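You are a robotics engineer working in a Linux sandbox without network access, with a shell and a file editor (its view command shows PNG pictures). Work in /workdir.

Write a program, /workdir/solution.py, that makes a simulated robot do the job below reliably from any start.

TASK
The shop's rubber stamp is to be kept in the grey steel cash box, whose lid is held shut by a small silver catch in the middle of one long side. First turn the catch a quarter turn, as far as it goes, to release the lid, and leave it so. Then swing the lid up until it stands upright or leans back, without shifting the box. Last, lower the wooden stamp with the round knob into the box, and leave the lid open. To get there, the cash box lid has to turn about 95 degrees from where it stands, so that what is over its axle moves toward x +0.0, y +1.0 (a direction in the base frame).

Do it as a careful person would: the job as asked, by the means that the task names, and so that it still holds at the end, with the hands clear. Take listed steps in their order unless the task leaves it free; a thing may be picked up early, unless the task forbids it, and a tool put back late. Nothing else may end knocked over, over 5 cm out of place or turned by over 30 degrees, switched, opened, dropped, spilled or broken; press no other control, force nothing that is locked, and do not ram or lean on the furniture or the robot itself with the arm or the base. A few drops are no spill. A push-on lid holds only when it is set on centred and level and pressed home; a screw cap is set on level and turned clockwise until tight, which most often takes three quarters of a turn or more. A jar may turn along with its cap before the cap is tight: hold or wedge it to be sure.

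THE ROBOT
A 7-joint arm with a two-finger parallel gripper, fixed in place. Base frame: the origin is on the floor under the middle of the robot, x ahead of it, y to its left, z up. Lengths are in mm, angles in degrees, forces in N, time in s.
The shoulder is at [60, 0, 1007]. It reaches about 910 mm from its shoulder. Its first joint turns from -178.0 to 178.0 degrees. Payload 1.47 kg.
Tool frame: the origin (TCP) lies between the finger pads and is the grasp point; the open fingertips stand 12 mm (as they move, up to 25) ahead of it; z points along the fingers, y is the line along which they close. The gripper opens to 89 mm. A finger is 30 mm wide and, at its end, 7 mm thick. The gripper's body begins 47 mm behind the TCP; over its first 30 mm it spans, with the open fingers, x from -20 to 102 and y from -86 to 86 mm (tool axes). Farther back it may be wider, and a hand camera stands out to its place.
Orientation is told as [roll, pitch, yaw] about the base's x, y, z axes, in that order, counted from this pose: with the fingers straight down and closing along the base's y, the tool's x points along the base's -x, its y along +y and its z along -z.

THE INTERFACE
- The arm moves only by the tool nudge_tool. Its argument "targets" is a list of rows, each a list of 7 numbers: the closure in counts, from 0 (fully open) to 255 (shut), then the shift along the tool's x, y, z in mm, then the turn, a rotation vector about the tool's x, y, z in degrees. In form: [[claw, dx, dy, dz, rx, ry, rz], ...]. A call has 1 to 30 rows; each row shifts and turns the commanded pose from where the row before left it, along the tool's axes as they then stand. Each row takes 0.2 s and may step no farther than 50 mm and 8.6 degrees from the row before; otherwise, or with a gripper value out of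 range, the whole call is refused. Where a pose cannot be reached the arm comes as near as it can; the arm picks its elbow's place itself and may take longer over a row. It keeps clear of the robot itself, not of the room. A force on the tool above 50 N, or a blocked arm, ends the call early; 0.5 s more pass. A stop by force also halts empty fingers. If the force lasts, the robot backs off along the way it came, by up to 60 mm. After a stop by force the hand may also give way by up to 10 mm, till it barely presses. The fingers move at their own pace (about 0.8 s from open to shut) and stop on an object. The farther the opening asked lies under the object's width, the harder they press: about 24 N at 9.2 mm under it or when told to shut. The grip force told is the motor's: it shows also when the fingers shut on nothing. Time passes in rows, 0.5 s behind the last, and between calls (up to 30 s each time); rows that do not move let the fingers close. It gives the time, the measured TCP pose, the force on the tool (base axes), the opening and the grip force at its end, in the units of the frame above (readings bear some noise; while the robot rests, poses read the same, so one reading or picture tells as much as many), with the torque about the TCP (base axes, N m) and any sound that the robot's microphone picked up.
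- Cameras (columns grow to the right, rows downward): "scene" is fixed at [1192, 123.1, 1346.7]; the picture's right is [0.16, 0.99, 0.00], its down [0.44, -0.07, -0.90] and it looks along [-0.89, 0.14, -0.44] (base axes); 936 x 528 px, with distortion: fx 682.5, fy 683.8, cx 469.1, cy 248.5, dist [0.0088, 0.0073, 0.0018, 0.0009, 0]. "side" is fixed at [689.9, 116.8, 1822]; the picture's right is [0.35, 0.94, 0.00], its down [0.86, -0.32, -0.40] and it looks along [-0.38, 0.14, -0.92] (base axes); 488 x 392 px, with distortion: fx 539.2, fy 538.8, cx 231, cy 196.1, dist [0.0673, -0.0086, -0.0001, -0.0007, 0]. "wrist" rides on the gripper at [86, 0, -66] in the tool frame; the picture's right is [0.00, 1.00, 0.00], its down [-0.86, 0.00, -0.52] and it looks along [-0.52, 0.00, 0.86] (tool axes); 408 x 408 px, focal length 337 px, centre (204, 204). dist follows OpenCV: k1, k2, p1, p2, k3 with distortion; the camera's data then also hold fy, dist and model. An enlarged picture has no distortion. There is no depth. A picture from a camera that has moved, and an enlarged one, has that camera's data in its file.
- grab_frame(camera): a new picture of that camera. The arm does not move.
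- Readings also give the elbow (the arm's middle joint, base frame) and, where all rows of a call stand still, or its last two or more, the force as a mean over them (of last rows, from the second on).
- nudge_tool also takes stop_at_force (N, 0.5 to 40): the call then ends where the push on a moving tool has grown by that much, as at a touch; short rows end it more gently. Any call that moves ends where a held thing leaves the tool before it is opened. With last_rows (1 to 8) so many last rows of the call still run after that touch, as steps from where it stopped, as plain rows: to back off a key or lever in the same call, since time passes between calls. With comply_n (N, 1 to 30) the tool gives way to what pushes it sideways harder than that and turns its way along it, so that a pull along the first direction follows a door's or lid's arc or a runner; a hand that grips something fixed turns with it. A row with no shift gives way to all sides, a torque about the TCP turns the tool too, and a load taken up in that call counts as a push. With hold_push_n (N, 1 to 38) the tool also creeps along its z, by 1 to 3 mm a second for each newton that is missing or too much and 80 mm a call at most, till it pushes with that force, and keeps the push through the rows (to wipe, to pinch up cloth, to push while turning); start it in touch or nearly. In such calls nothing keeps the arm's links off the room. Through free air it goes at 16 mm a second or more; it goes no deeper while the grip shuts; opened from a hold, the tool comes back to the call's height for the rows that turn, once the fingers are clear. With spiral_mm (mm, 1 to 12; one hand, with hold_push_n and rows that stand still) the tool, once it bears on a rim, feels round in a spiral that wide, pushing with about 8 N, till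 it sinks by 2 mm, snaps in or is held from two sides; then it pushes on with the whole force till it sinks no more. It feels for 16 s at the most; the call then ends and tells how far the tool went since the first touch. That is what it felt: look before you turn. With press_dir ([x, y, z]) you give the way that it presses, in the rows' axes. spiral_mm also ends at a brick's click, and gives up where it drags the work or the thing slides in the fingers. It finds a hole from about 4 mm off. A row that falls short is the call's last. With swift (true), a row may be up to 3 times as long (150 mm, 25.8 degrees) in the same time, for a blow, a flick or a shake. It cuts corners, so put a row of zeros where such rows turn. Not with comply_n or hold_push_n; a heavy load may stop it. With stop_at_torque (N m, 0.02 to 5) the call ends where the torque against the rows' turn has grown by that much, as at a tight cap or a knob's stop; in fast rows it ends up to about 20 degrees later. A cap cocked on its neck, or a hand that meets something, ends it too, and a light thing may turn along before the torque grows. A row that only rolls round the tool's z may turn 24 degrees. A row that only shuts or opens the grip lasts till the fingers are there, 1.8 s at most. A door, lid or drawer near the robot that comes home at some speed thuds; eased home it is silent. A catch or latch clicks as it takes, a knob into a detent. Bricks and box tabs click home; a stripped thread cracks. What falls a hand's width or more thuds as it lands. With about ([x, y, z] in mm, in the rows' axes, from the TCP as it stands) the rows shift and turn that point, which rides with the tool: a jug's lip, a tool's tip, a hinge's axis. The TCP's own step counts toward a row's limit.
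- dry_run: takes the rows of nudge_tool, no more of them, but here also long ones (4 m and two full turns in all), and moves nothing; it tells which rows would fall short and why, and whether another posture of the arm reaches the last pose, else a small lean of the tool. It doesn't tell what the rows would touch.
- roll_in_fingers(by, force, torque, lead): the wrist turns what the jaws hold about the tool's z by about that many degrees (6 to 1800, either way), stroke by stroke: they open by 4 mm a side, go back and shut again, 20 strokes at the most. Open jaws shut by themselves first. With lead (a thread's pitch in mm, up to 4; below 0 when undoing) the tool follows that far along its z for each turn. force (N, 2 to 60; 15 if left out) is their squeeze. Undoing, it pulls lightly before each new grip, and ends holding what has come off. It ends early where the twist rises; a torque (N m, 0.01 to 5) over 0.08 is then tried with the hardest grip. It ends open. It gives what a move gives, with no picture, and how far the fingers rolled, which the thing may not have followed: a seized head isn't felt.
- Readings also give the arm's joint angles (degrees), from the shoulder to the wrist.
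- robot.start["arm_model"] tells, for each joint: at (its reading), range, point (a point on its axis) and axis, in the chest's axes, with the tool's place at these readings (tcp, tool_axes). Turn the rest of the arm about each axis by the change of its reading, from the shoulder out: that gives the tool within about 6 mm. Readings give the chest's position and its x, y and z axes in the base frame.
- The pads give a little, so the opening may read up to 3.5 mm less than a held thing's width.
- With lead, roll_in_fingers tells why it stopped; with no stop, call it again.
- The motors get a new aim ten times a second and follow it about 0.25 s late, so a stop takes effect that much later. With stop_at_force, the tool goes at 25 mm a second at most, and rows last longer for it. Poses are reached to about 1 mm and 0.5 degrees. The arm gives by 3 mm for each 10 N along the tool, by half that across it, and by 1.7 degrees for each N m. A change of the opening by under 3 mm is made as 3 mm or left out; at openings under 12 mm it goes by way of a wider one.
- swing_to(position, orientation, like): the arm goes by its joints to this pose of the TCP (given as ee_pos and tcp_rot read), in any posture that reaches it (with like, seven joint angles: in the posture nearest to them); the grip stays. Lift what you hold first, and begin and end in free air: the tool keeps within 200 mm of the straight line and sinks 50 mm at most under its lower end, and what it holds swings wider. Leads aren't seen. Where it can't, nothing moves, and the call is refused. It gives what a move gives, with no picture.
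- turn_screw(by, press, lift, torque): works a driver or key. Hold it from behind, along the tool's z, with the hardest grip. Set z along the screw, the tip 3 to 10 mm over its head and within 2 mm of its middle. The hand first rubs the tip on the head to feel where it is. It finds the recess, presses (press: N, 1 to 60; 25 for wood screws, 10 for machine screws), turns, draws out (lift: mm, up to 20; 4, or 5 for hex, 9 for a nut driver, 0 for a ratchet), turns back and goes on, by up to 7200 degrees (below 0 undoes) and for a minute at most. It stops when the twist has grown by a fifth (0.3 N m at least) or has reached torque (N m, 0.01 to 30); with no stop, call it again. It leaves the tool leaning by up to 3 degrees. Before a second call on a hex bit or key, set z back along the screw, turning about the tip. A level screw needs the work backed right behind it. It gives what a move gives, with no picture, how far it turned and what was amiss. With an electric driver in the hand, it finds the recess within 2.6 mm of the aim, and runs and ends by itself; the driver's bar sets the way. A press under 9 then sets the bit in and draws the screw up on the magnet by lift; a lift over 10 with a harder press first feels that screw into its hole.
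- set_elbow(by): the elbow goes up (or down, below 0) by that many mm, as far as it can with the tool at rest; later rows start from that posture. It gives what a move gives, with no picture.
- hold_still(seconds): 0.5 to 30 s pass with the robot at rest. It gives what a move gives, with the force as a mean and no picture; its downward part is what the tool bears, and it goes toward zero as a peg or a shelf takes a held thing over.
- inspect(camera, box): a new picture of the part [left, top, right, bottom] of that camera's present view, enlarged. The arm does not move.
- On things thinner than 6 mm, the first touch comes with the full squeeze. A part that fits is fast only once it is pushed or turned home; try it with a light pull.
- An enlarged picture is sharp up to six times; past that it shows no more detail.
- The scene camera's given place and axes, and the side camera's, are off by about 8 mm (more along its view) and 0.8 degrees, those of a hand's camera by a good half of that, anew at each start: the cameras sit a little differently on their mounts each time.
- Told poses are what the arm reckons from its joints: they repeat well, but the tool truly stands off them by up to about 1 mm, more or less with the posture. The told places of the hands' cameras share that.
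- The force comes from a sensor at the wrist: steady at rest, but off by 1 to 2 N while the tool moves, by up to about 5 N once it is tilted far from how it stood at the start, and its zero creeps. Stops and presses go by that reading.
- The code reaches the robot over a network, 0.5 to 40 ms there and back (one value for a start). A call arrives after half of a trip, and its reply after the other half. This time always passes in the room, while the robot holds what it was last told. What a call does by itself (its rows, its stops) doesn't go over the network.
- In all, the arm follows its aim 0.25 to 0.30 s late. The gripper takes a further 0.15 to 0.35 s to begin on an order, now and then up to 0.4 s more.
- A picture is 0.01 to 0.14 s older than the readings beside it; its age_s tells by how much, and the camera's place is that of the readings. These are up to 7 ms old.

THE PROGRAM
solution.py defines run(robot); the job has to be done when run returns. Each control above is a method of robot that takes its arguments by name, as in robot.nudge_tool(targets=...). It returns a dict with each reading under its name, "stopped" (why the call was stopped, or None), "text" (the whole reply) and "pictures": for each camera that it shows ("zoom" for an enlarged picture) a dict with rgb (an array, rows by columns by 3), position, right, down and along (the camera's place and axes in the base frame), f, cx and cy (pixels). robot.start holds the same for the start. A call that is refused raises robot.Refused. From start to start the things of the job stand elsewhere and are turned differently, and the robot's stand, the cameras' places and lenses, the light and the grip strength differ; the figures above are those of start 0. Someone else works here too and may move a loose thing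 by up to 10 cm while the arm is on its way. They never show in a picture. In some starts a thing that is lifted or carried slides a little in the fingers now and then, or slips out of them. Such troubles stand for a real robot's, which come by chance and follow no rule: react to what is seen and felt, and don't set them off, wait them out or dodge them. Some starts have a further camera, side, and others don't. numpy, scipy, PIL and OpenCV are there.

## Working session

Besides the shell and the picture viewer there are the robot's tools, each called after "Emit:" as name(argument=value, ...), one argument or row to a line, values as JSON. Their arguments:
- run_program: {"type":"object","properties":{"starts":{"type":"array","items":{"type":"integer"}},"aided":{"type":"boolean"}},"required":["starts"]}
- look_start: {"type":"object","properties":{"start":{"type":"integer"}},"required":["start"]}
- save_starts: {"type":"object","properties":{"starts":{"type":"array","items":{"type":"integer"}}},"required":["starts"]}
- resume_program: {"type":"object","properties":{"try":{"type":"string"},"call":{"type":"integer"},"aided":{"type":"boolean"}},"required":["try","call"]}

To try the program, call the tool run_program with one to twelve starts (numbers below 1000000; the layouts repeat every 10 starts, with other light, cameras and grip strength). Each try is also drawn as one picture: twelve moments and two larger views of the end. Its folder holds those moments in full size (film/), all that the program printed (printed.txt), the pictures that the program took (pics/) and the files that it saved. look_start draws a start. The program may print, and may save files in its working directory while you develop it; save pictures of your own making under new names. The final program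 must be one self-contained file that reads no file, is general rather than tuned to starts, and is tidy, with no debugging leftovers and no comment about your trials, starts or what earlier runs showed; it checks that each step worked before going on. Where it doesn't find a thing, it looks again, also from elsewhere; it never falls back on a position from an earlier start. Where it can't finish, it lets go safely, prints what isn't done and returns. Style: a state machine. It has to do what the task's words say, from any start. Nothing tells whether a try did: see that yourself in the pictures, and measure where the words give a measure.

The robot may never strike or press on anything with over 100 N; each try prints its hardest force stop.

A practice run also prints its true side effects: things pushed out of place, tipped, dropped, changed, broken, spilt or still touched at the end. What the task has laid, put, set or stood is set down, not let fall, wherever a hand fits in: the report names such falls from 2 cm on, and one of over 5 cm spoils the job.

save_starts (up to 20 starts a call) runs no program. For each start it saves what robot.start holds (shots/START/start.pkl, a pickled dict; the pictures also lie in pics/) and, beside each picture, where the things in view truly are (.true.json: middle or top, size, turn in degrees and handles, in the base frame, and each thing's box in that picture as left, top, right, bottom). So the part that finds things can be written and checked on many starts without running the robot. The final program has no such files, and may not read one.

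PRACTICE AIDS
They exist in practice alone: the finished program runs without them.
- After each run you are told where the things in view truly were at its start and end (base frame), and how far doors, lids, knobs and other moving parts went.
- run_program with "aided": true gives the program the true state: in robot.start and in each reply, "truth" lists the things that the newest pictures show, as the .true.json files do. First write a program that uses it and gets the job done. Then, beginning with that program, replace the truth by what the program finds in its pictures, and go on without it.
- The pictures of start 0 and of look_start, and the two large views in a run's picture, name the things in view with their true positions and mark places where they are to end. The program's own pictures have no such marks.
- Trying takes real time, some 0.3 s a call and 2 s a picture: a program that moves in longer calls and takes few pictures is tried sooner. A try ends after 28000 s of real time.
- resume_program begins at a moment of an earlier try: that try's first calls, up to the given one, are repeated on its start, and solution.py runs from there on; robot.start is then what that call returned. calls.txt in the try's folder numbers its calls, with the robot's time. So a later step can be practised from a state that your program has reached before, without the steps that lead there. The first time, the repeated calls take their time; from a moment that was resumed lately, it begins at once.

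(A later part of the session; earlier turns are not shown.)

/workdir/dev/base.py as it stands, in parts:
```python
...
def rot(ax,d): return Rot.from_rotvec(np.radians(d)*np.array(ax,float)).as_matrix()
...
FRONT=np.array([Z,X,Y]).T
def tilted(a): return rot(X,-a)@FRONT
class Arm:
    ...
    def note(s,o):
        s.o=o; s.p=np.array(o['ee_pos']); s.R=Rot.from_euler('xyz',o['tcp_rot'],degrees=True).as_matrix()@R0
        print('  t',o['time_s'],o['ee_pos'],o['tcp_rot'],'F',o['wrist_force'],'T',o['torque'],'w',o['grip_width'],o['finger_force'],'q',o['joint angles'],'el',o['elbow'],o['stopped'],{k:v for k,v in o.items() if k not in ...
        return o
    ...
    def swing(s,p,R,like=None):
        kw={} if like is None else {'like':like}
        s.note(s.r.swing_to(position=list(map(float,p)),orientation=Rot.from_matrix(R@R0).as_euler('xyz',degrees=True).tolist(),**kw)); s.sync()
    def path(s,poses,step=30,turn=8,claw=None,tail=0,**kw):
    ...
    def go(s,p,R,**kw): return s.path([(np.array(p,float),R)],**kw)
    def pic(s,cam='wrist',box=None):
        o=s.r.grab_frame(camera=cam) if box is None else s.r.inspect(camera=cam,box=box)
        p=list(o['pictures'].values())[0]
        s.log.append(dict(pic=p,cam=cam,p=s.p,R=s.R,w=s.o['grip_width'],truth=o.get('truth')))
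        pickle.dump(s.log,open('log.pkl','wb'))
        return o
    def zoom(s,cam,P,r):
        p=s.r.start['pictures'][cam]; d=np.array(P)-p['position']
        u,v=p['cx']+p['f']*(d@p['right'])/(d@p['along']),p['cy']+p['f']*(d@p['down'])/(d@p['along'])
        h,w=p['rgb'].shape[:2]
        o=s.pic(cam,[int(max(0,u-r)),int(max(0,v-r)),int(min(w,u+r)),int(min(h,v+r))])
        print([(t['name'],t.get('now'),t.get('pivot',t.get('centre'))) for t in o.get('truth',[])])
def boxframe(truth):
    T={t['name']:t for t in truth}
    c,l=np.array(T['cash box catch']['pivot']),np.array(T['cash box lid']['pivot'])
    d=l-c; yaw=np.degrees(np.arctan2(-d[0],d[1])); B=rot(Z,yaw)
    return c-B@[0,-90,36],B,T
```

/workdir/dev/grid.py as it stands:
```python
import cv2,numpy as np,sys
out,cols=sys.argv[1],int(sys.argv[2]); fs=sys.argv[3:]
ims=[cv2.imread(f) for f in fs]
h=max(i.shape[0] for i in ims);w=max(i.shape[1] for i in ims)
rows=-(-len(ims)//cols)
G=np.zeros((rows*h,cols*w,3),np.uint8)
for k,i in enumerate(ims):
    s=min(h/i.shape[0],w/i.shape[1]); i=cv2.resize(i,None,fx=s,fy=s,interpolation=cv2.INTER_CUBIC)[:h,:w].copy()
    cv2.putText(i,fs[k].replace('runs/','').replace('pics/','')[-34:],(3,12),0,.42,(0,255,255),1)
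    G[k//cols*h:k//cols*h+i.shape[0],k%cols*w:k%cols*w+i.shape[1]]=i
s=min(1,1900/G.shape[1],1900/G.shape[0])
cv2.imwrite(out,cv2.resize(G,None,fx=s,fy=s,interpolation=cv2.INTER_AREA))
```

```bash
cd /workdir; python3 - <<'E'
s=open('dev/base.py').read()
s=s.replace("""{k:v for k,v in o.items() if k not in s.r.start})""","""{k:v for k,v in o.items() if k not in s.r.start and 'allow' not in k})""")
open('dev/base.py','w').write(s)
E
cat dev/base.py - > solution.py <<'E'
def claw(w): return int(round(np.interp(w,[0,7.2,11.2,21,29.5,36.5,54.2,88.9],[255,235,225,195,170,150,100,0])))
def run(robot):
    import sys
    out=sys.stdout; sys.stdout=open('trace.txt','w')
    a=Arm(robot); O,B,T=boxframe(robot.start['truth'])
    W=lambda *v:O+B@np.array(v,float)
    def tr(): print('    TRUTH',[(t['name'][9:],t.get('now',t.get('tilt')),t.get('pivot',t.get('centre'))) for t in a.o.get('truth',[]) if 'cash' in t['name'] or 'stamp' in t['name']])
    a.swing(W(0,-130,280),B@tilted(45),like=[20,0,-5,90,45,65,-105]); a.pic()
    a.go(W(30,-260,170),B@rot(X,-30)@rot(Y,90)@FRONT,claw=claw(21)); a.pic()
    a.go(W(0,-260,90),B@tilted(8)); a.pic()
    a.go(W(0,-175,36),B@tilted(0)); a.pic()
    a.go(W(0,-120.5,36),B@tilted(0),step=4,stop_at_force=6)
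    a.go(a.cp,a.cR,claw=255,tail=2); tr()
    a.go(a.cp,B@rot(Y,84)@FRONT,turn=6,tail=2); tr()
    a.go(a.cp,B@rot(Y,92)@FRONT,turn=2,tail=2); tr()
    S=B@rot(Y,90)@FRONT
    a.go(a.cp,S);a.go(a.cp,S,claw=claw(21))
    a.go(W(0,-150,36),S); tr()
    a.go(W(-57,-180,59),S); a.pic()
    a.go(W(-57,-112.5,59),S,step=4,stop_at_force=6)
    a.go(a.cp,a.cR,claw=claw(11.5),tail=2); tr()
    H=np.array([0,86,53.])
    def pose(t,tau,w,slide=0,w0=11.5):
        R=rot(X,-tau)@rot(Y,90)@FRONT
        L=H+rot(X,-t)@(np.array([-57,-88.5,56])-H)
        n=rot(X,-tau)@Z
        return W(*(L+n*(w0-w/2)+R[:,2]*(slide-24.7))),B@R
    tau=lambda t:np.interp(t,[0,60,90,105],[0,52,62,62])
    t0=-2
    for t in (10,40,70,80,90):
        a.path([pose(u,tau(u),11.5) for u in np.arange(t0+2,t+.1,2)],tail=2);tr();t0=t
    a.zoom('scene',W(-57,86,230),40)
    a.path([pose(90,62,24)],claw=claw(24),step=3,tail=2);tr()
    a.path([pose(90,62,24,5)],tail=2);tr()
    a.path([pose(u,62,24,5+(u-90)*.25) for u in np.arange(91.5,105.1,1.5)],tail=2);tr()
    a.zoom('scene',W(-57,130,225),40)
    a.go(a.cp,a.cR,claw=claw(34),tail=2);tr()
    a.go(a.cp+B@[0,-10,30],B@rot(X,-52)@rot(Y,90)@FRONT,step=6);tr()
    a.go(W(0,-90,270),B@tilted(45),claw=0); a.pic();tr()
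    a.go(W(-290,-110,260),B@tilted(45)); o=a.pic();tr()
    s=np.array([t for t in o['truth'] if 'souv' in t['name']][0]['centre'])
    a.go(s+[0,0,85],B@tilted(90),claw=claw(70)); o=a.pic();tr()
    s=np.array([t for t in a.o['truth'] if 'souv' in t['name']][0]['centre'])
    a.go(s+[0,0,85],B@tilted(90))
    a.go(s+[0,0,34],B@tilted(90),claw=claw(55),step=5,stop_at_force=6); a.pic();tr()
    a.go(a.cp,a.cR,claw=255,tail=2); tr()
    a.go(a.cp+[0,0,70],a.cR,step=10,tail=2); tr();a.pic()
    D=B@rot(X,-90)@rot(Y,90)@FRONT
    a.go(W(-30,-10,143),D,step=15); tr();a.pic()
    a.go(W(-30,-10,85),D,step=10,tail=2); tr()
    a.go(W(-30,-10,70),D,step=1,stop_at_force=3); tr()
    a.go(a.cp,a.cR,claw=claw(55),tail=2); tr()
    a.go(W(-30,-10,135),D,step=10,claw=claw(70)); tr();a.pic()
    a.go(W(0,-90,270),B@tilted(45),claw=0); a.pic();tr()
    sys.stdout.close(); sys.stdout=out
E
```

```text
(no output)
```

Emit:
run_program(
  starts=[5,7],
  aided=true,
)

```text
start 5: the program ran to its end; ended at 85 s after 52 calls; force stops 0; side effects: none; picture: runs/008_start5/film.png
truly, at the start (base frame, mm): cash box catch middle [617.0, 294.0, 844.0], turned to 0.0 degrees (shut 0.0, open 90.0); cash box lid middle [629.0, 384.0, 876.0], turned to -0.0 degrees (shut 0.0, open 105.0); souvenir stamp middle [375.0, 332.0, 839.0], turned 84.0 degrees
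truly, at the end (base frame, mm): cash box catch middle [621.0, 293.0, 833.0], turned to 90.0 degrees (shut 0.0, open 90.0); cash box lid middle [653.0, 514.0, 934.0], turned to 105.0 degrees (shut 0.0, open 105.0); souvenir stamp middle [601.0, 385.0, 843.0], turned -4.0 degrees; cash box top [631.0, 386.0, 804.0], turned -11.0 degrees; cash box middle [631.0, 387.0, 828.0], turned -11.0 degrees; ink pad lid middle [525.0, 612.0, 815.0], turned to -0.0 degrees (shut 0.0, open 120.0); ink pad middle [525.0, 615.0, 806.0], turned 0.0 degrees
truly, parts that move: cash box catch turns from 0 (shut) to 90 (open) degrees: 0 at the start, 0 to 90 on the way, 90 at the end; cash box lid turns from 0 (shut) to 105 (open) degrees: -0 at the start, -0 to 105 on the way, 105 at the end; ink pad lid turns from 0 (shut) to 120 (open) degrees: -0 at the start, -0 to -0 on the way, -0 at the end; cupboard door turns from 0 (shut) to 108 (open) degrees: 0 at the start, 0 to 0 on the way, 0 at the end; bath start key slides from 0 (shut) to 3 (open) mm: -0 at the start, -0 to -0 on the way, -0 at the end; printer power switch slides from 0 (shut) to 10 (open) mm: 0 at the start, 0 to 0 on the way, 0 at the end; print key slides from 0 (shut) to 3 (open) mm: -0 at the start, -0 to -0 on the way, -0 at the end; bath timer dial turns from 0 (shut) to 180 (open) degrees: 0 at the start, 0 to 0 on the way, 0 at the end

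start 7: the program ran to its end; ended at 86 s after 52 calls; force stops 0; side effects: none; picture: runs/008_start7/film.png
truly, at the start (base frame, mm): cash box catch middle [468.0, 368.0, 844.0], turned to 0.0 degrees (shut 0.0, open 90.0); cash box lid middle [473.0, 458.0, 876.0], turned to -0.0 degrees (shut 0.0, open 105.0); souvenir stamp middle [219.0, 460.0, 839.0], turned -17.0 degrees
truly, at the end (base frame, mm): cash box catch middle [473.0, 367.0, 833.0], turned to 90.0 degrees (shut 0.0, open 90.0); cash box lid middle [488.0, 591.0, 934.0], turned to 105.0 degrees (shut 0.0, open 105.0); souvenir stamp middle [444.0, 458.0, 843.0], turned -107.0 degrees; cash box top [475.0, 461.0, 804.0], turned -6.0 degrees; cash box middle [475.0, 462.0, 828.0], turned -6.0 degrees; ink pad lid middle [425.0, 662.0, 815.0], turned to -0.0 degrees (shut 0.0, open 120.0); ink pad middle [425.0, 665.0, 806.0], turned 0.0 degrees
truly, parts that move: cash box catch turns from 0 (shut) to 90 (open) degrees: 0 at the start, 0 to 90 on the way, 90 at the end; cash box lid turns from 0 (shut) to 105 (open) degrees: -0 at the start, -0 to 105 on the way, 105 at the end; ink pad lid turns from 0 (shut) to 120 (open) degrees: -0 at the start, -0 to -0 on the way, -0 at the end; cupboard door turns from 0 (shut) to 108 (open) degrees: 0 at the start, 0 to 0 on the way, 0 at the end; top stock unit drawer slides from 0 (shut) to 515 (open) mm: 0 at the start, 0 to 0 on the way, 0 at the end; bath start key slides from 0 (shut) to 3 (open) mm: -0 at the start, -0 to -0 on the way, -0 at the end; bath timer dial turns from 0 (shut) to 180 (open) degrees: 0 at the start, 0 to 0 on the way, 0 at the end; printer power switch slides from 0 (shut) to 10 (open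) mm: 0 at the start, 0 to 0 on the way, 0 at the end
```

```bash
cd /workdir; for r in 5; do sed -E "s/ el \[[^]]*\]//; s/ F \[[^]]*\]//; s/ T \[[^]]*\]//;s/\('catch[^)]*\), //; s/, \('', None[^)]*\)//g; s/mean force/mf/" runs/008_start$r/trace.txt | grep -v '^\[(' | grep -v '^   err'| cut -c1-200 | tail -n +17; done;  python3 dev/grid.py dev/g.png 5 runs/008_start5/pics/*wrist.png runs/008_start7/pics/*wrist.png;  python3 dev/grid.py dev/g2.png 2 runs/008_start*/pics/*zoom.png
```

```text
  t 25.4 [541.2, 219.6, 859.5] [-89.9, 0.1, 169.0] w 20.8 0.1 q [-0.2, 34.2, -2.4, 124.1, 98.7, 87.9, -68.5] None {}
  t 29.4 [553.7, 286.5, 859.7] [-90.0, 0.1, 169.1] w 20.8 0.0 q [6.0, 36.0, 0.8, 120.6, 106.0, 82.7, -67.8] None {}
  t 31.1 [553.7, 286.4, 859.6] [-90.0, 0.1, 169.1] w 10.8 0.0 q [6.0, 35.9, 0.8, 120.6, 106.0, 82.7, -67.8] None {'mf': [0.02, -0.25, -0.09]}
    TRUTH [('lid', -0.0, [647.0, 470.0, 853.0]), ('stamp', 0, [375.0, 332.0, 839.0]), ('', 0, [631.0, 387.0, 828.0])]
  t 33.3 [554.7, 290.0, 895.9] [-81.3, 0.1, 169.0] w 11.1 0.7 q [9.3, 25.3, 0.0, 123.3, 103.0, 72.0, -59.1] None {'mf': [0.19, 0.02, -2.41]}
    TRUTH [('lid', 10.1, [647.0, 470.0, 853.0]), ('stamp', 0, [375.0, 332.0, 839.0]), ('', 0, [631.0, 387.0, 828.0])]
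  t 37.2 [562.9, 335.8, 986.7] [-55.5, 0.1, 169.2] w 11.1 0.4 q [21.1, 10.8, 1.3, 115.2, 74.1, 45.5, -19.0] None {'mf': [0.16, -0.96, -1.04]}
    TRUTH [('lid', 40.3, [647.0, 470.0, 853.0]), ('stamp', 0, [375.0, 332.0, 839.0]), ('', 0, [631.0, 387.0, 828.0])]
  t 41.2 [579.0, 417.0, 1041.6] [-34.7, 0.1, 169.2] w 10.8 0.3 q [33.1, 19.6, -1.1, 89.8, 33.2, 50.3, 26.0] None {'mf': [0.04, -0.24, -0.14]}
    TRUTH [('lid', 70.4, [647.0, 470.0, 853.0]), ('stamp', 0, [375.0, 332.0, 839.0]), ('', 0, [631.0, 387.0, 828.0])]
  t 43.1 [584.3, 446.9, 1050.2] [-31.5, 0.2, 169.1] w 10.8 0.1 q [35.9, 25.2, -1.8, 79.4, 27.5, 54.9, 33.4] None {'mf': [0.12, -0.08, 0.09]}
    TRUTH [('lid', 81.7, [647.0, 470.0, 853.0]), ('stamp', 0, [375.0, 332.0, 839.0]), ('', 0, [631.0, 387.0, 828.0])]
  t 45.0 [590.5, 478.4, 1051.9] [-28.0, 0.2, 169.1] w 10.8 0.1 q [38.6, 33.0, -2.6, 66.1, 22.6, 61.3, 40.0] None {'mf': [0.11, -0.2, 0.08]}
    TRUTH [('lid', 105.0, [647.0, 470.0, 853.0]), ('stamp', 0, [375.0, 332.0, 839.0]), ('', 0, [631.0, 387.0, 828.0])]
  t 46.6 [589.4, 473.0, 1049.7] [-28.0, 0.2, 169.1] w 24.0 0.1 q [38.3, 31.9, -2.6, 68.1, 22.9, 60.5, 39.3] None {'mf': [0.01, 0.06, 0.06]}
    TRUTH [('lid', 105.0, [647.0, 470.0, 853.0]), ('stamp', 0, [375.0, 332.0, 839.0]), ('', 0, [631.0, 387.0, 828.0])]
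  t 47.8 [589.5, 475.6, 1045.4] [-28.0, 0.2, 169.1] w 24.0 0.2 q [38.5, 32.2, -2.5, 68.3, 22.9, 60.0, 39.3] None {'mf': [0.06, -0.02, 0.14]}
    TRUTH [('lid', 105.0, [647.0, 470.0, 853.0]), ('stamp', 0, [375.0, 332.0, 839.0]), ('', 0, [631.0, 387.0, 828.0])]
  t 50.7 [598.6, 521.0, 1034.7] [-28.0, 0.2, 169.1] w 24.0 0.0 q [40.4, 42.8, -2.1, 53.1, 21.2, 63.4, 43.9] None {'mf': [0.16, -0.07, 0.25]}
    TRUTH [('lid', 105.0, [647.0, 470.0, 853.0]), ('stamp', 0, [375.0, 332.0, 839.0]), ('', 0, [631.0, 387.0, 828.0])]
  t 52.3 [598.5, 521.1, 1034.8] [-28.0, 0.2, 169.1] w 34.0 0.0 q [40.4, 42.8, -2.1, 53.1, 21.2, 63.4, 43.9] None {'mf': [0.01, -0.06, 0.11]}
    TRUTH [('lid', 105.0, [647.0, 470.0, 853.0]), ('stamp', 0, [375.0, 332.0, 839.0]), ('', 0, [631.0, 387.0, 828.0])]
  t 54.0 [596.1, 511.3, 1066.1] [-37.9, 0.3, 169.1] w 34.0 0.1 q [36.6, 33.2, 1.8, 67.9, 29.2, 52.3, 36.0] None {}
    TRUTH [('lid', 105.0, [647.0, 470.0, 853.0]), ('stamp', 0, [375.0, 332.0, 839.0]), ('', 0, [631.0, 387.0, 828.0])]
  t 57.2 [614.2, 298.1, 1070.7] [0.1, 45.1, -100.6] w 88.3 0.0 q [6.1, 13.4, 12.4, 96.5, 45.3, 55.3, -83.5] None {}
    TRUTH [('lid', 105.0, [647.0, 470.0, 853.0]), ('stamp', 0, [375.0, 332.0, 839.0]), ('', 0, [631.0, 387.0, 828.0])]
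  t 59.9 [325.4, 332.7, 1059.8] [0.0, 45.1, -100.7] w 88.3 0.0 q [19.7, -36.5, 18.8, 146.4, 59.1, 46.3, -75.4] None {}
    TRUTH [('lid', 105.0, [647.0, 470.0, 853.0]), ('stamp', 0, [375.0, 332.0, 839.0]), ('', 0, [631.0, 387.0, 828.0])]
  t 61.6 [375.4, 332.4, 924.2] [0.0, 0.1, -100.9] w 70.5 0.1 q [2.9, 0.7, 43.7, 123.7, -0.5, 55.7, -32.2] None {}
    TRUTH [('lid', 105.0, [647.0, 470.0, 853.0]), ('stamp', 0, [375.0, 332.0, 839.0]), ('', 0, [631.0, 387.0, 828.0])]
  t 62.4 [375.0, 332.1, 923.8] [0.0, 0.1, -100.9] w 70.5 0.2 q [2.9, 0.6, 43.6, 123.9, -0.4, 55.6, -32.3] None {'mf': [0.08, 0.03, 0.29]}
  t 65.2 [374.9, 332.3, 873.9] [-0.1, 0.1, -100.9] w 54.3 0.1 q [4.1, 6.5, 43.0, 127.6, -5.9, 47.7, -28.3] None {}
    TRUTH [('lid', 105.0, [647.0, 470.0, 853.0]), ('stamp', 0, [375.0, 332.0, 839.0]), ('', 0, [631.0, 387.0, 828.0])]
  t 66.9 [374.9, 332.2, 874.1] [0.0, 0.1, -100.9] w 28.4 28.1 q [4.1, 6.5, 43.0, 127.6, -5.8, 47.7, -28.3] None {'mf': [-0.09, -0.07, 0.44]}
    TRUTH [('lid', 105.0, [647.0, 470.0, 853.0]), ('stamp', 0, [375.0, 332.0, 839.0]), ('', 0, [631.0, 387.0, 828.0])]
  t 69.3 [375.0, 331.9, 943.6] [0.0, 0.1, -100.9] w 28.4 27.7 q [3.4, -1.1, 42.9, 121.9, 1.0, 58.9, -33.4] None {'mf': [0.02, -0.08, -0.21]}
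    TRUTH [('lid', 105.0, [647.0, 470.0, 853.0]), ('stamp', 3, [374.0, 332.0, 909.0]), ('', 0, [631.0, 387.0, 828.0])]
  t 73.0 [599.7, 382.2, 944.3] [0.2, 0.3, 168.9] w 28.4 28.4 q [22.0, 43.6, 23.8, 60.8, -16.9, 78.5, 54.2] None {}
    TRUTH [('lid', 105.0, [647.0, 470.0, 853.0]), ('stamp', 2, [600.0, 383.0, 910.0]), ('', 0, [631.0, 387.0, 828.0])]
  t 75.2 [599.9, 382.4, 885.9] [0.2, 0.3, 169.0] w 28.4 28.1 q [21.2, 45.1, 22.9, 68.0, -17.4, 70.1, 55.0] None {'mf': [0.32, 0.15, -0.3]}
    TRUTH [('lid', 105.0, [647.0, 470.0, 853.0]), ('stamp', 2, [600.0, 383.0, 851.0]), ('', 0, [631.0, 387.0, 828.0])]
  t 78.0 [600.5, 382.4, 878.0] [0.2, 0.3, 169.0] w 28.4 28.0 q [21.3, 45.6, 22.7, 68.5, -17.5, 69.1, 55.0] stopped in row 12: the force on the tool changed by as much as was asked; the commanded pose 
    TRUTH [('lid', 105.0, [647.0, 470.0, 853.0]), ('stamp', 2, [601.0, 383.0, 844.0]), ('', 0, [631.0, 387.0, 828.0])]
  t 79.8 [600.6, 382.4, 878.0] [0.2, 0.3, 169.0] w 54.8 0.0 q [21.3, 45.6, 22.7, 68.5, -17.5, 69.1, 55.0] None {'mf': [0.15, 0.21, 0.23]}
    TRUTH [('lid', 105.0, [647.0, 470.0, 853.0]), ('stamp', 0, [601.0, 385.0, 843.0]), ('', 0, [631.0, 387.0, 828.0])]
  t 81.5 [598.8, 382.1, 935.5] [0.0, -0.1, 169.0] w 69.9 0.1 q [22.1, 43.6, 23.0, 62.1, -15.9, 77.2, 53.8] None {}
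    TRUTH [('lid', 105.0, [647.0, 470.0, 853.0]), ('stamp', 0, [601.0, 385.0, 843.0]), ('', 0, [631.0, 387.0, 828.0])]
  t 84.8 [613.8, 296.9, 1070.0] [-0.5, 45.1, -101.1] w 88.8 0.2 q [-37.7, 25.4, 66.4, 98.6, 19.6, 46.3, -68.7] None {}
    TRUTH [('lid', 105.0, [647.0, 470.0, 853.0]), ('stamp', 0, [601.0, 385.0, 843.0]), ('', 0, [631.0, 387.0, 828.0])]
```

View /workdir/dev/g.png

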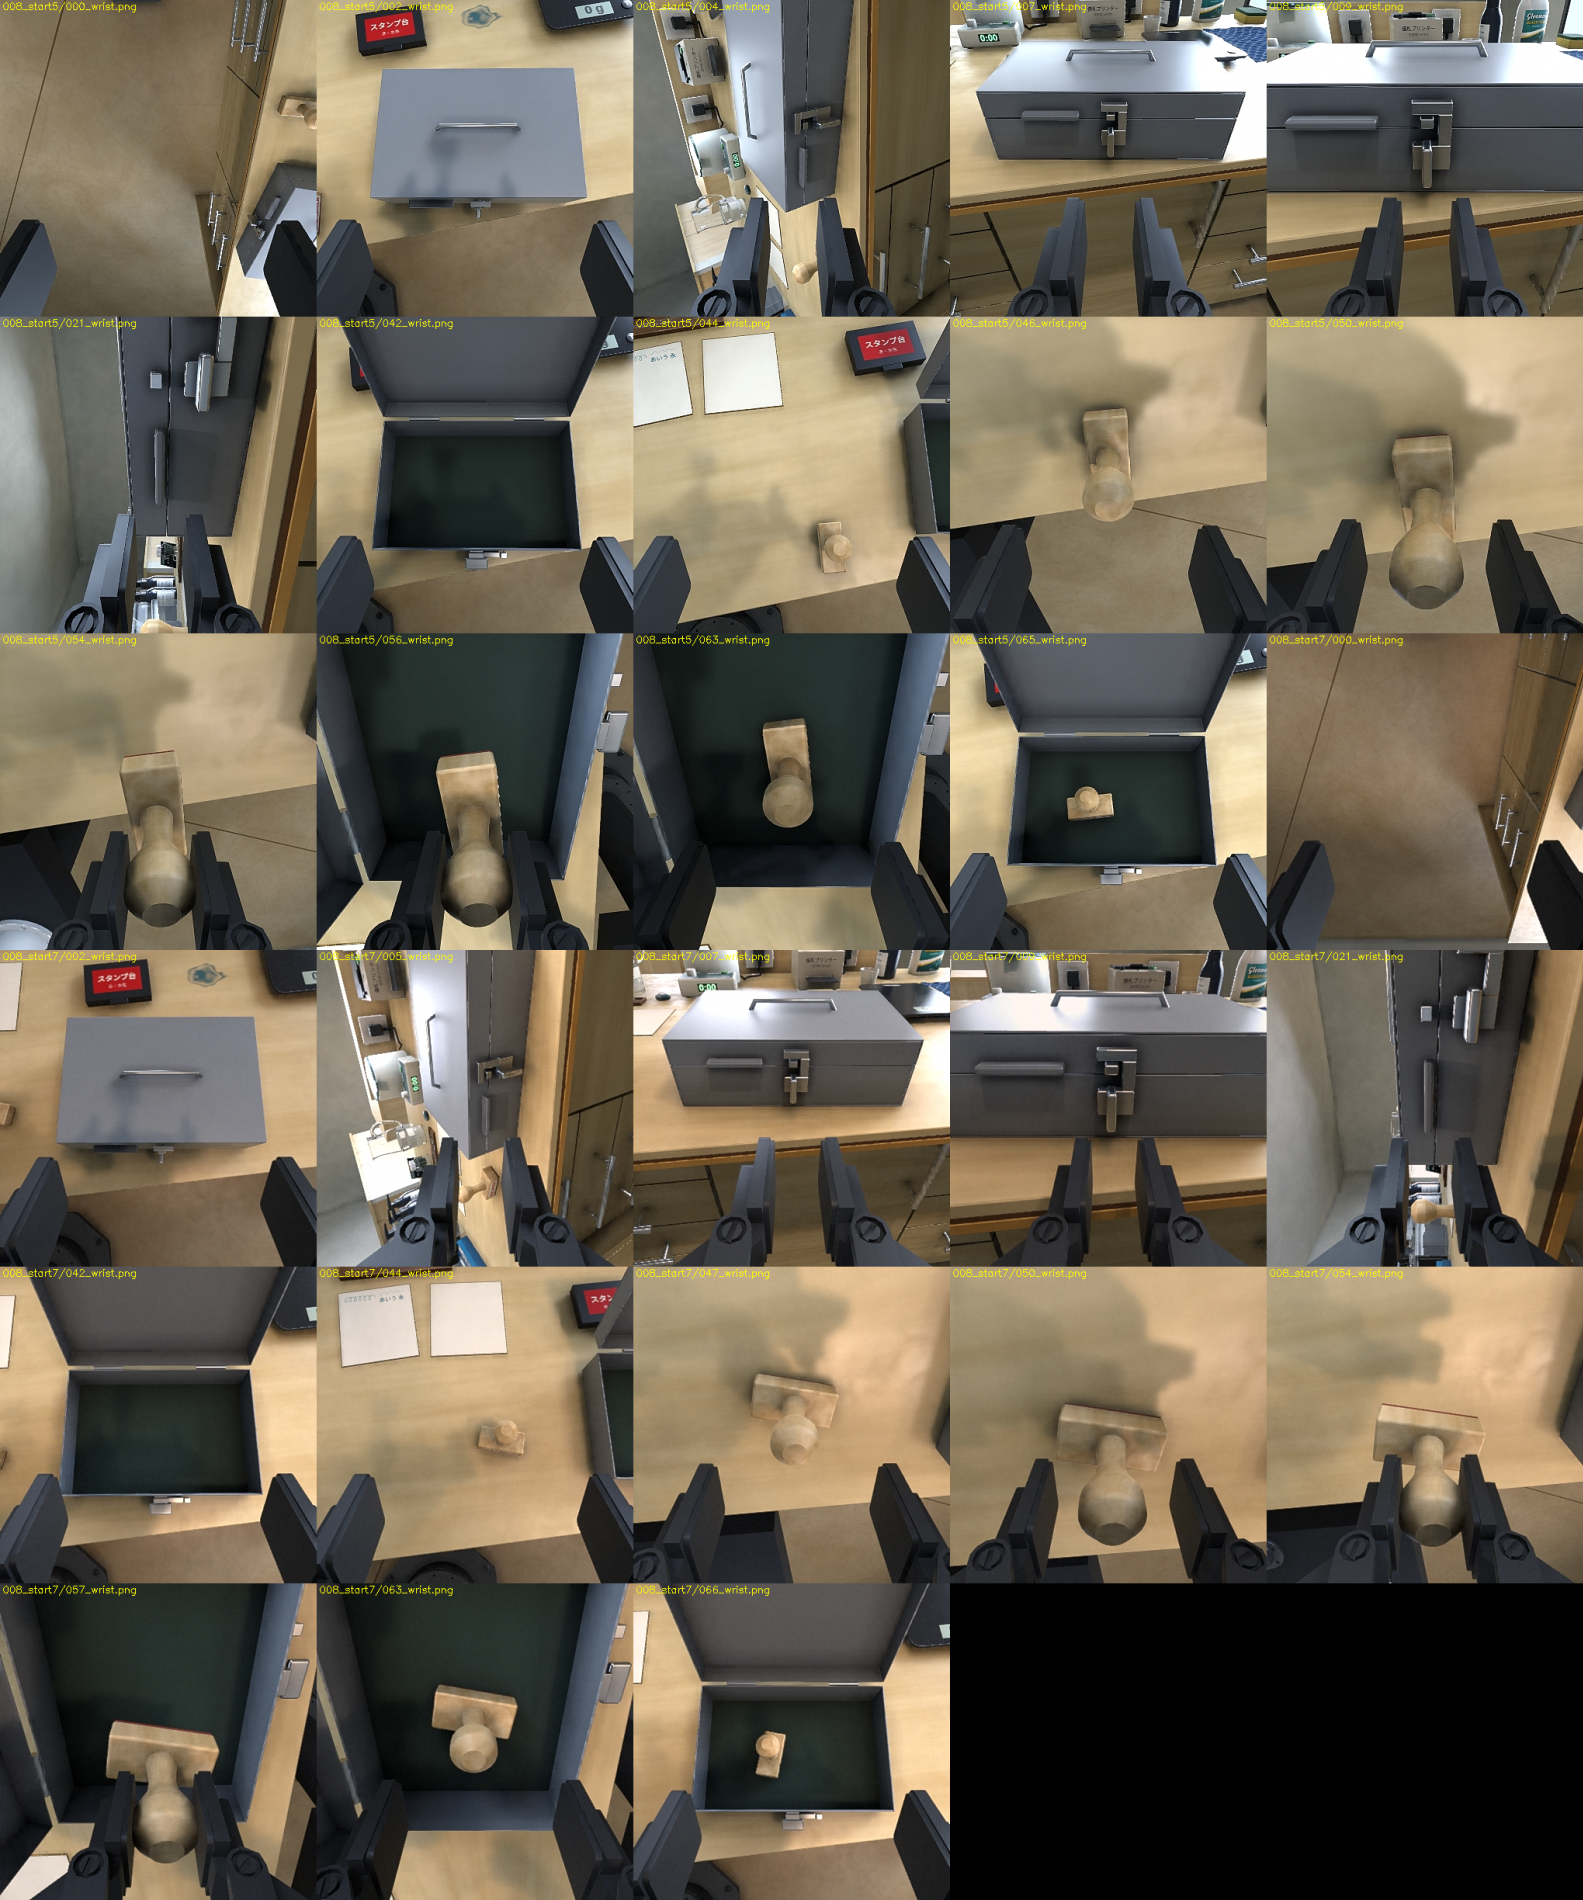

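View /workdir/dev/g2.png

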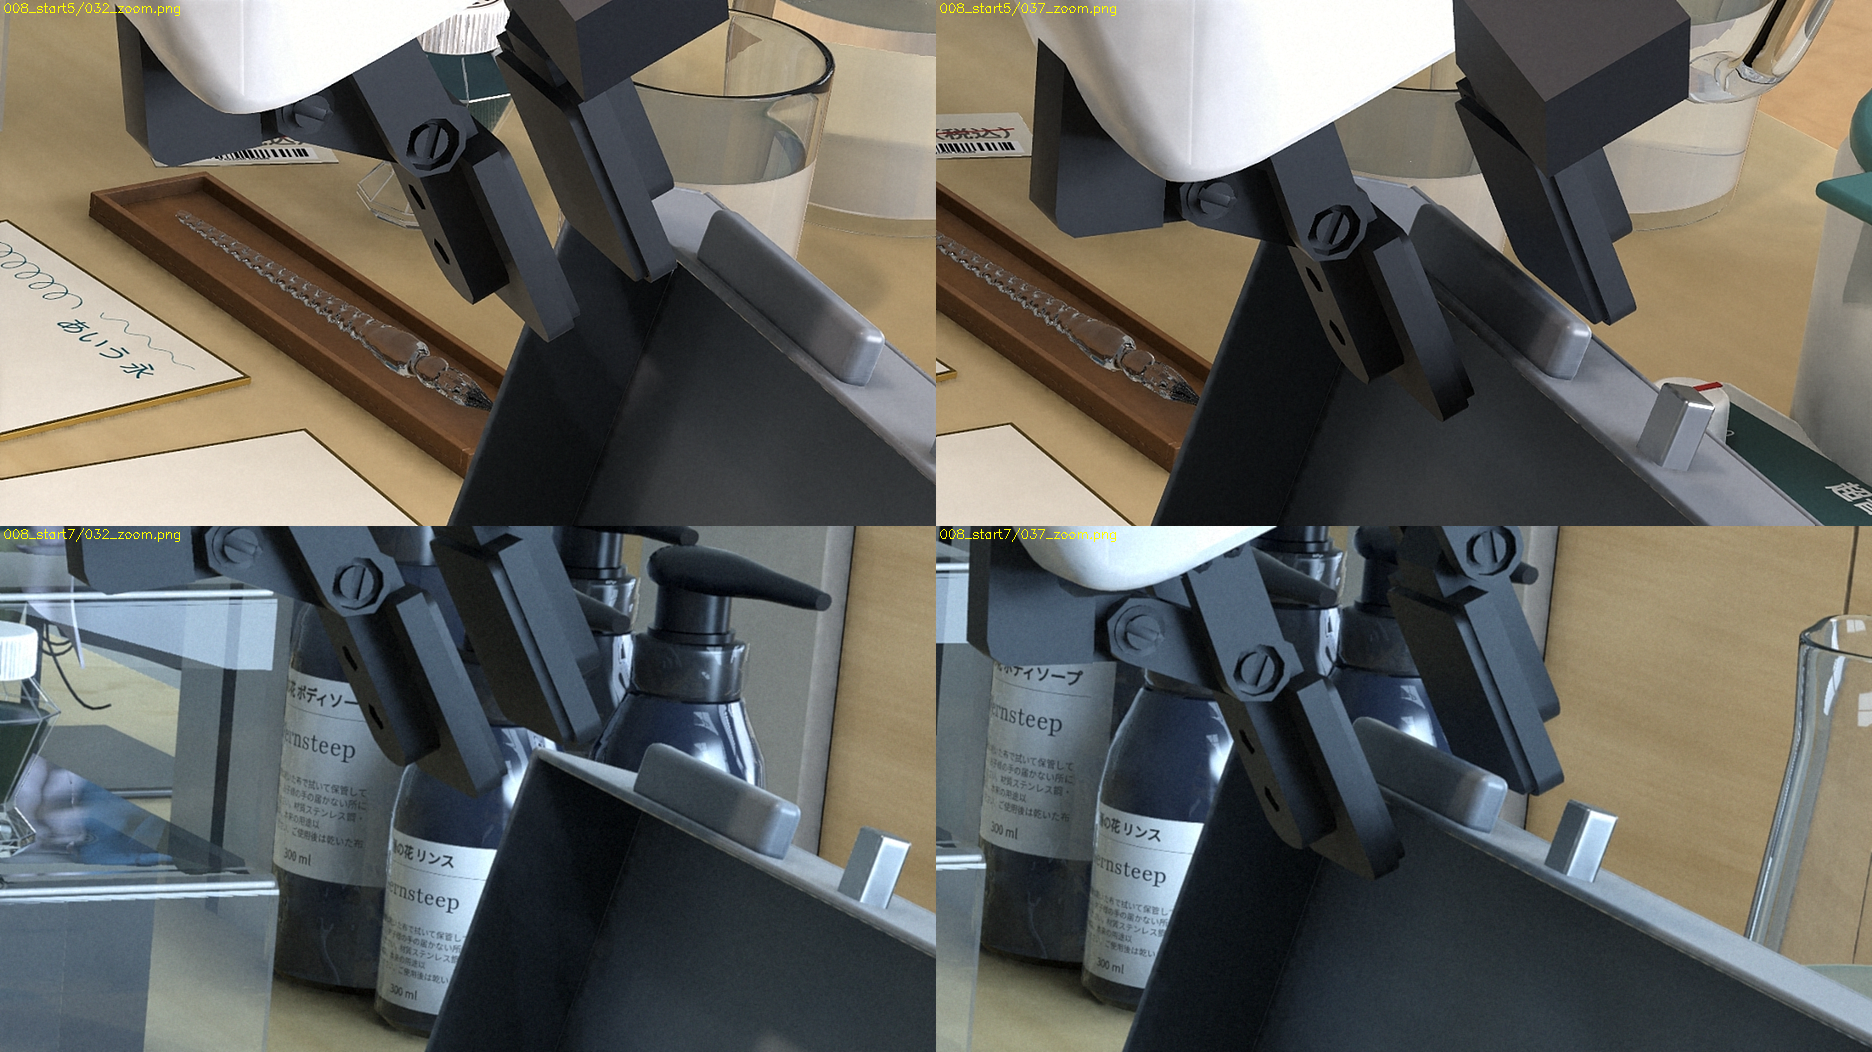

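```bash
cd /workdir; grep -h "stopped in row" runs/008_start5/trace.txt | cut -c150-600; cat dev/base.py - > solution.py <<'E'
def claw(w): return int(round(np.interp(w,[0,7.2,11.2,21,29.5,36.5,54.2,88.9],[255,235,225,195,170,150,100,0])))
def aim(R,P,dist,up=10):
    a=np.radians(31.2-up)
    return P-R@(np.array([86,0,-66])+dist*np.array([-np.sin(a),0,np.cos(a)])),R
def run(robot):
    import sys
    out=sys.stdout; sys.stdout=open('trace.txt','w')
    a=Arm(robot); O,B,T=boxframe(robot.start['truth'])
    W=lambda *v:O+B@np.array(v,float)
    def tr(): print('    TRUTH',[(t['name'][9:],t.get('now',t.get('tilt')),t.get('pivot',t.get('centre'))) for t in a.o.get('truth',[]) if 'cash' in t['name'] or 'stamp' in t['name']])
    a.swing(W(0,-130,280),B@tilted(45),like=[20,0,-5,90,45,65,-105]); o=a.pic()
    O,B,T=boxframe(o['truth'])
    a.go(*aim(B@rot(Z,-10)@rot(X,-40)@rot(Y,70)@FRONT,W(0,-40,55),330),claw=claw(21)); o=a.pic()
    O,B,T=boxframe(o['truth'])
    a.go(W(0,-260,90),B@tilted(8)); o=a.pic()
    O,B,T=boxframe(o['truth'])
    a.go(W(0,-175,36),B@tilted(0)); o=a.pic()
    O,B,T=boxframe(o['truth'])
    a.go(W(0,-140,36),B@tilted(0))
    a.go(W(0,-120.5,36),B@tilted(0),step=4,stop_at_force=6)
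    a.go(a.cp,a.cR,claw=255,tail=2); tr()
    a.go(a.cp,B@rot(Y,84)@FRONT,turn=6,tail=2); tr()
    a.go(a.cp,B@rot(Y,92)@FRONT,turn=2,tail=2); tr()
    S=B@rot(Y,90)@FRONT
    a.go(a.cp,S);a.go(a.cp,S,claw=claw(21))
    a.go(W(0,-150,36),S); tr()
    a.go(W(-57,-215,59),S); a.pic()
    a.go(W(-57,-135,59),S)
    a.go(W(-57,-112.5,59),S,step=4,stop_at_force=6)
    a.go(a.cp,a.cR,claw=claw(11.5),tail=2); tr()
    H=np.array([0,86,53.])
    def pose(t,tau,w=11.5):
        R=rot(X,-tau)@rot(Y,90)@FRONT
        L=H+rot(X,-t)@(np.array([-57,-88.5,56])-H)
        n=rot(X,-tau)@Z
        return W(*(L+n*w/2-R[:,2]*24.7)),B@R
    def pose2(t,tau,w=24):
        R=rot(X,-tau)@rot(Y,90)@FRONT
        L=H+rot(X,-t)@(np.array([-57,-97,62])-H)
        n=rot(X,-tau)@Z
        return W(*(L-n*w/2+R[:,2]*(8.5/np.cos(np.radians(t-tau))-24.7))),B@R
    t0=-2
    for t in (10,60,82):
        a.path([pose(u,u*72/82) for u in np.arange(t0+2,t+.1,2)],tail=2);tr();t0=t
    a.go(a.cp,a.cR,claw=claw(24));tr()
    a.path([pose2(u,np.interp(u,[84,105],[72,60])) for u in np.arange(85,95.1,2)],tail=2);tr()
    a.path([pose2(u,np.interp(u,[84,105],[72,60])) for u in np.arange(96.5,104.1,1.5)],tail=2);tr()
    a.path([pose2(u,np.interp(u,[84,105],[72,60])) for u in (105,106)],tail=2);tr()
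    a.go(a.cp-35*a.cR[:,2],a.cR,step=6,claw=claw(34));tr()
    a.go(W(0,-90,270),B@tilted(45),claw=0); o=a.pic();tr()
    O,B,T=boxframe(o['truth'])
    a.go(*aim(B@rot(Z,35)@tilted(12),W(-260,20,30),420,5)); a.pic()
    a.go(*aim(B@rot(Z,10)@tilted(35),W(-270,20,30),450,3)); o=a.pic();tr()
    s=np.array([t for t in o['truth'] if 'souv' in t['name']][0]['centre'])
    a.go(s+[0,0,85],B@tilted(90),claw=claw(70)); o=a.pic();tr()
    s=np.array([t for t in a.o['truth'] if 'souv' in t['name']][0]['centre'])
    a.go(s+[0,0,85],B@tilted(90))
    a.go(s+[0,0,34],B@tilted(90),claw=claw(55),step=5,stop_at_force=6); a.pic();tr()
    a.go(a.cp,a.cR,claw=255,tail=2); tr()
    a.go(a.cp+[0,0,70],a.cR,step=10,tail=2); tr();a.pic()
    D=B@rot(X,-90)@rot(Y,90)@FRONT
    a.go(W(-30,-10,143),D,step=15); tr();a.pic()
    a.go(W(-30,-10,90),D,step=10,tail=2); tr()
    a.go(W(-30,-10,70),D,step=1,stop_at_force=3); tr()
    a.go(a.cp,a.cR,claw=claw(55),tail=2); tr()
    a.go(W(-30,-10,135),D,step=10,claw=claw(70)); tr();a.pic()
    a.go(W(0,-90,270),B@tilted(45),claw=0); a.pic();tr()
    sys.stdout.close(); sys.stdout=out
E
```

```text
[279.1, 106.8, 1178.1] stopped in row 12: the force on the tool changed by as much as was asked; the commanded pose now lies on the row's line, as far along as the tool got {'stopped in row 12': "the force on the tool changed by as much as was asked; the commanded pose now lies on the row's line, as far along as the tool got"}
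```

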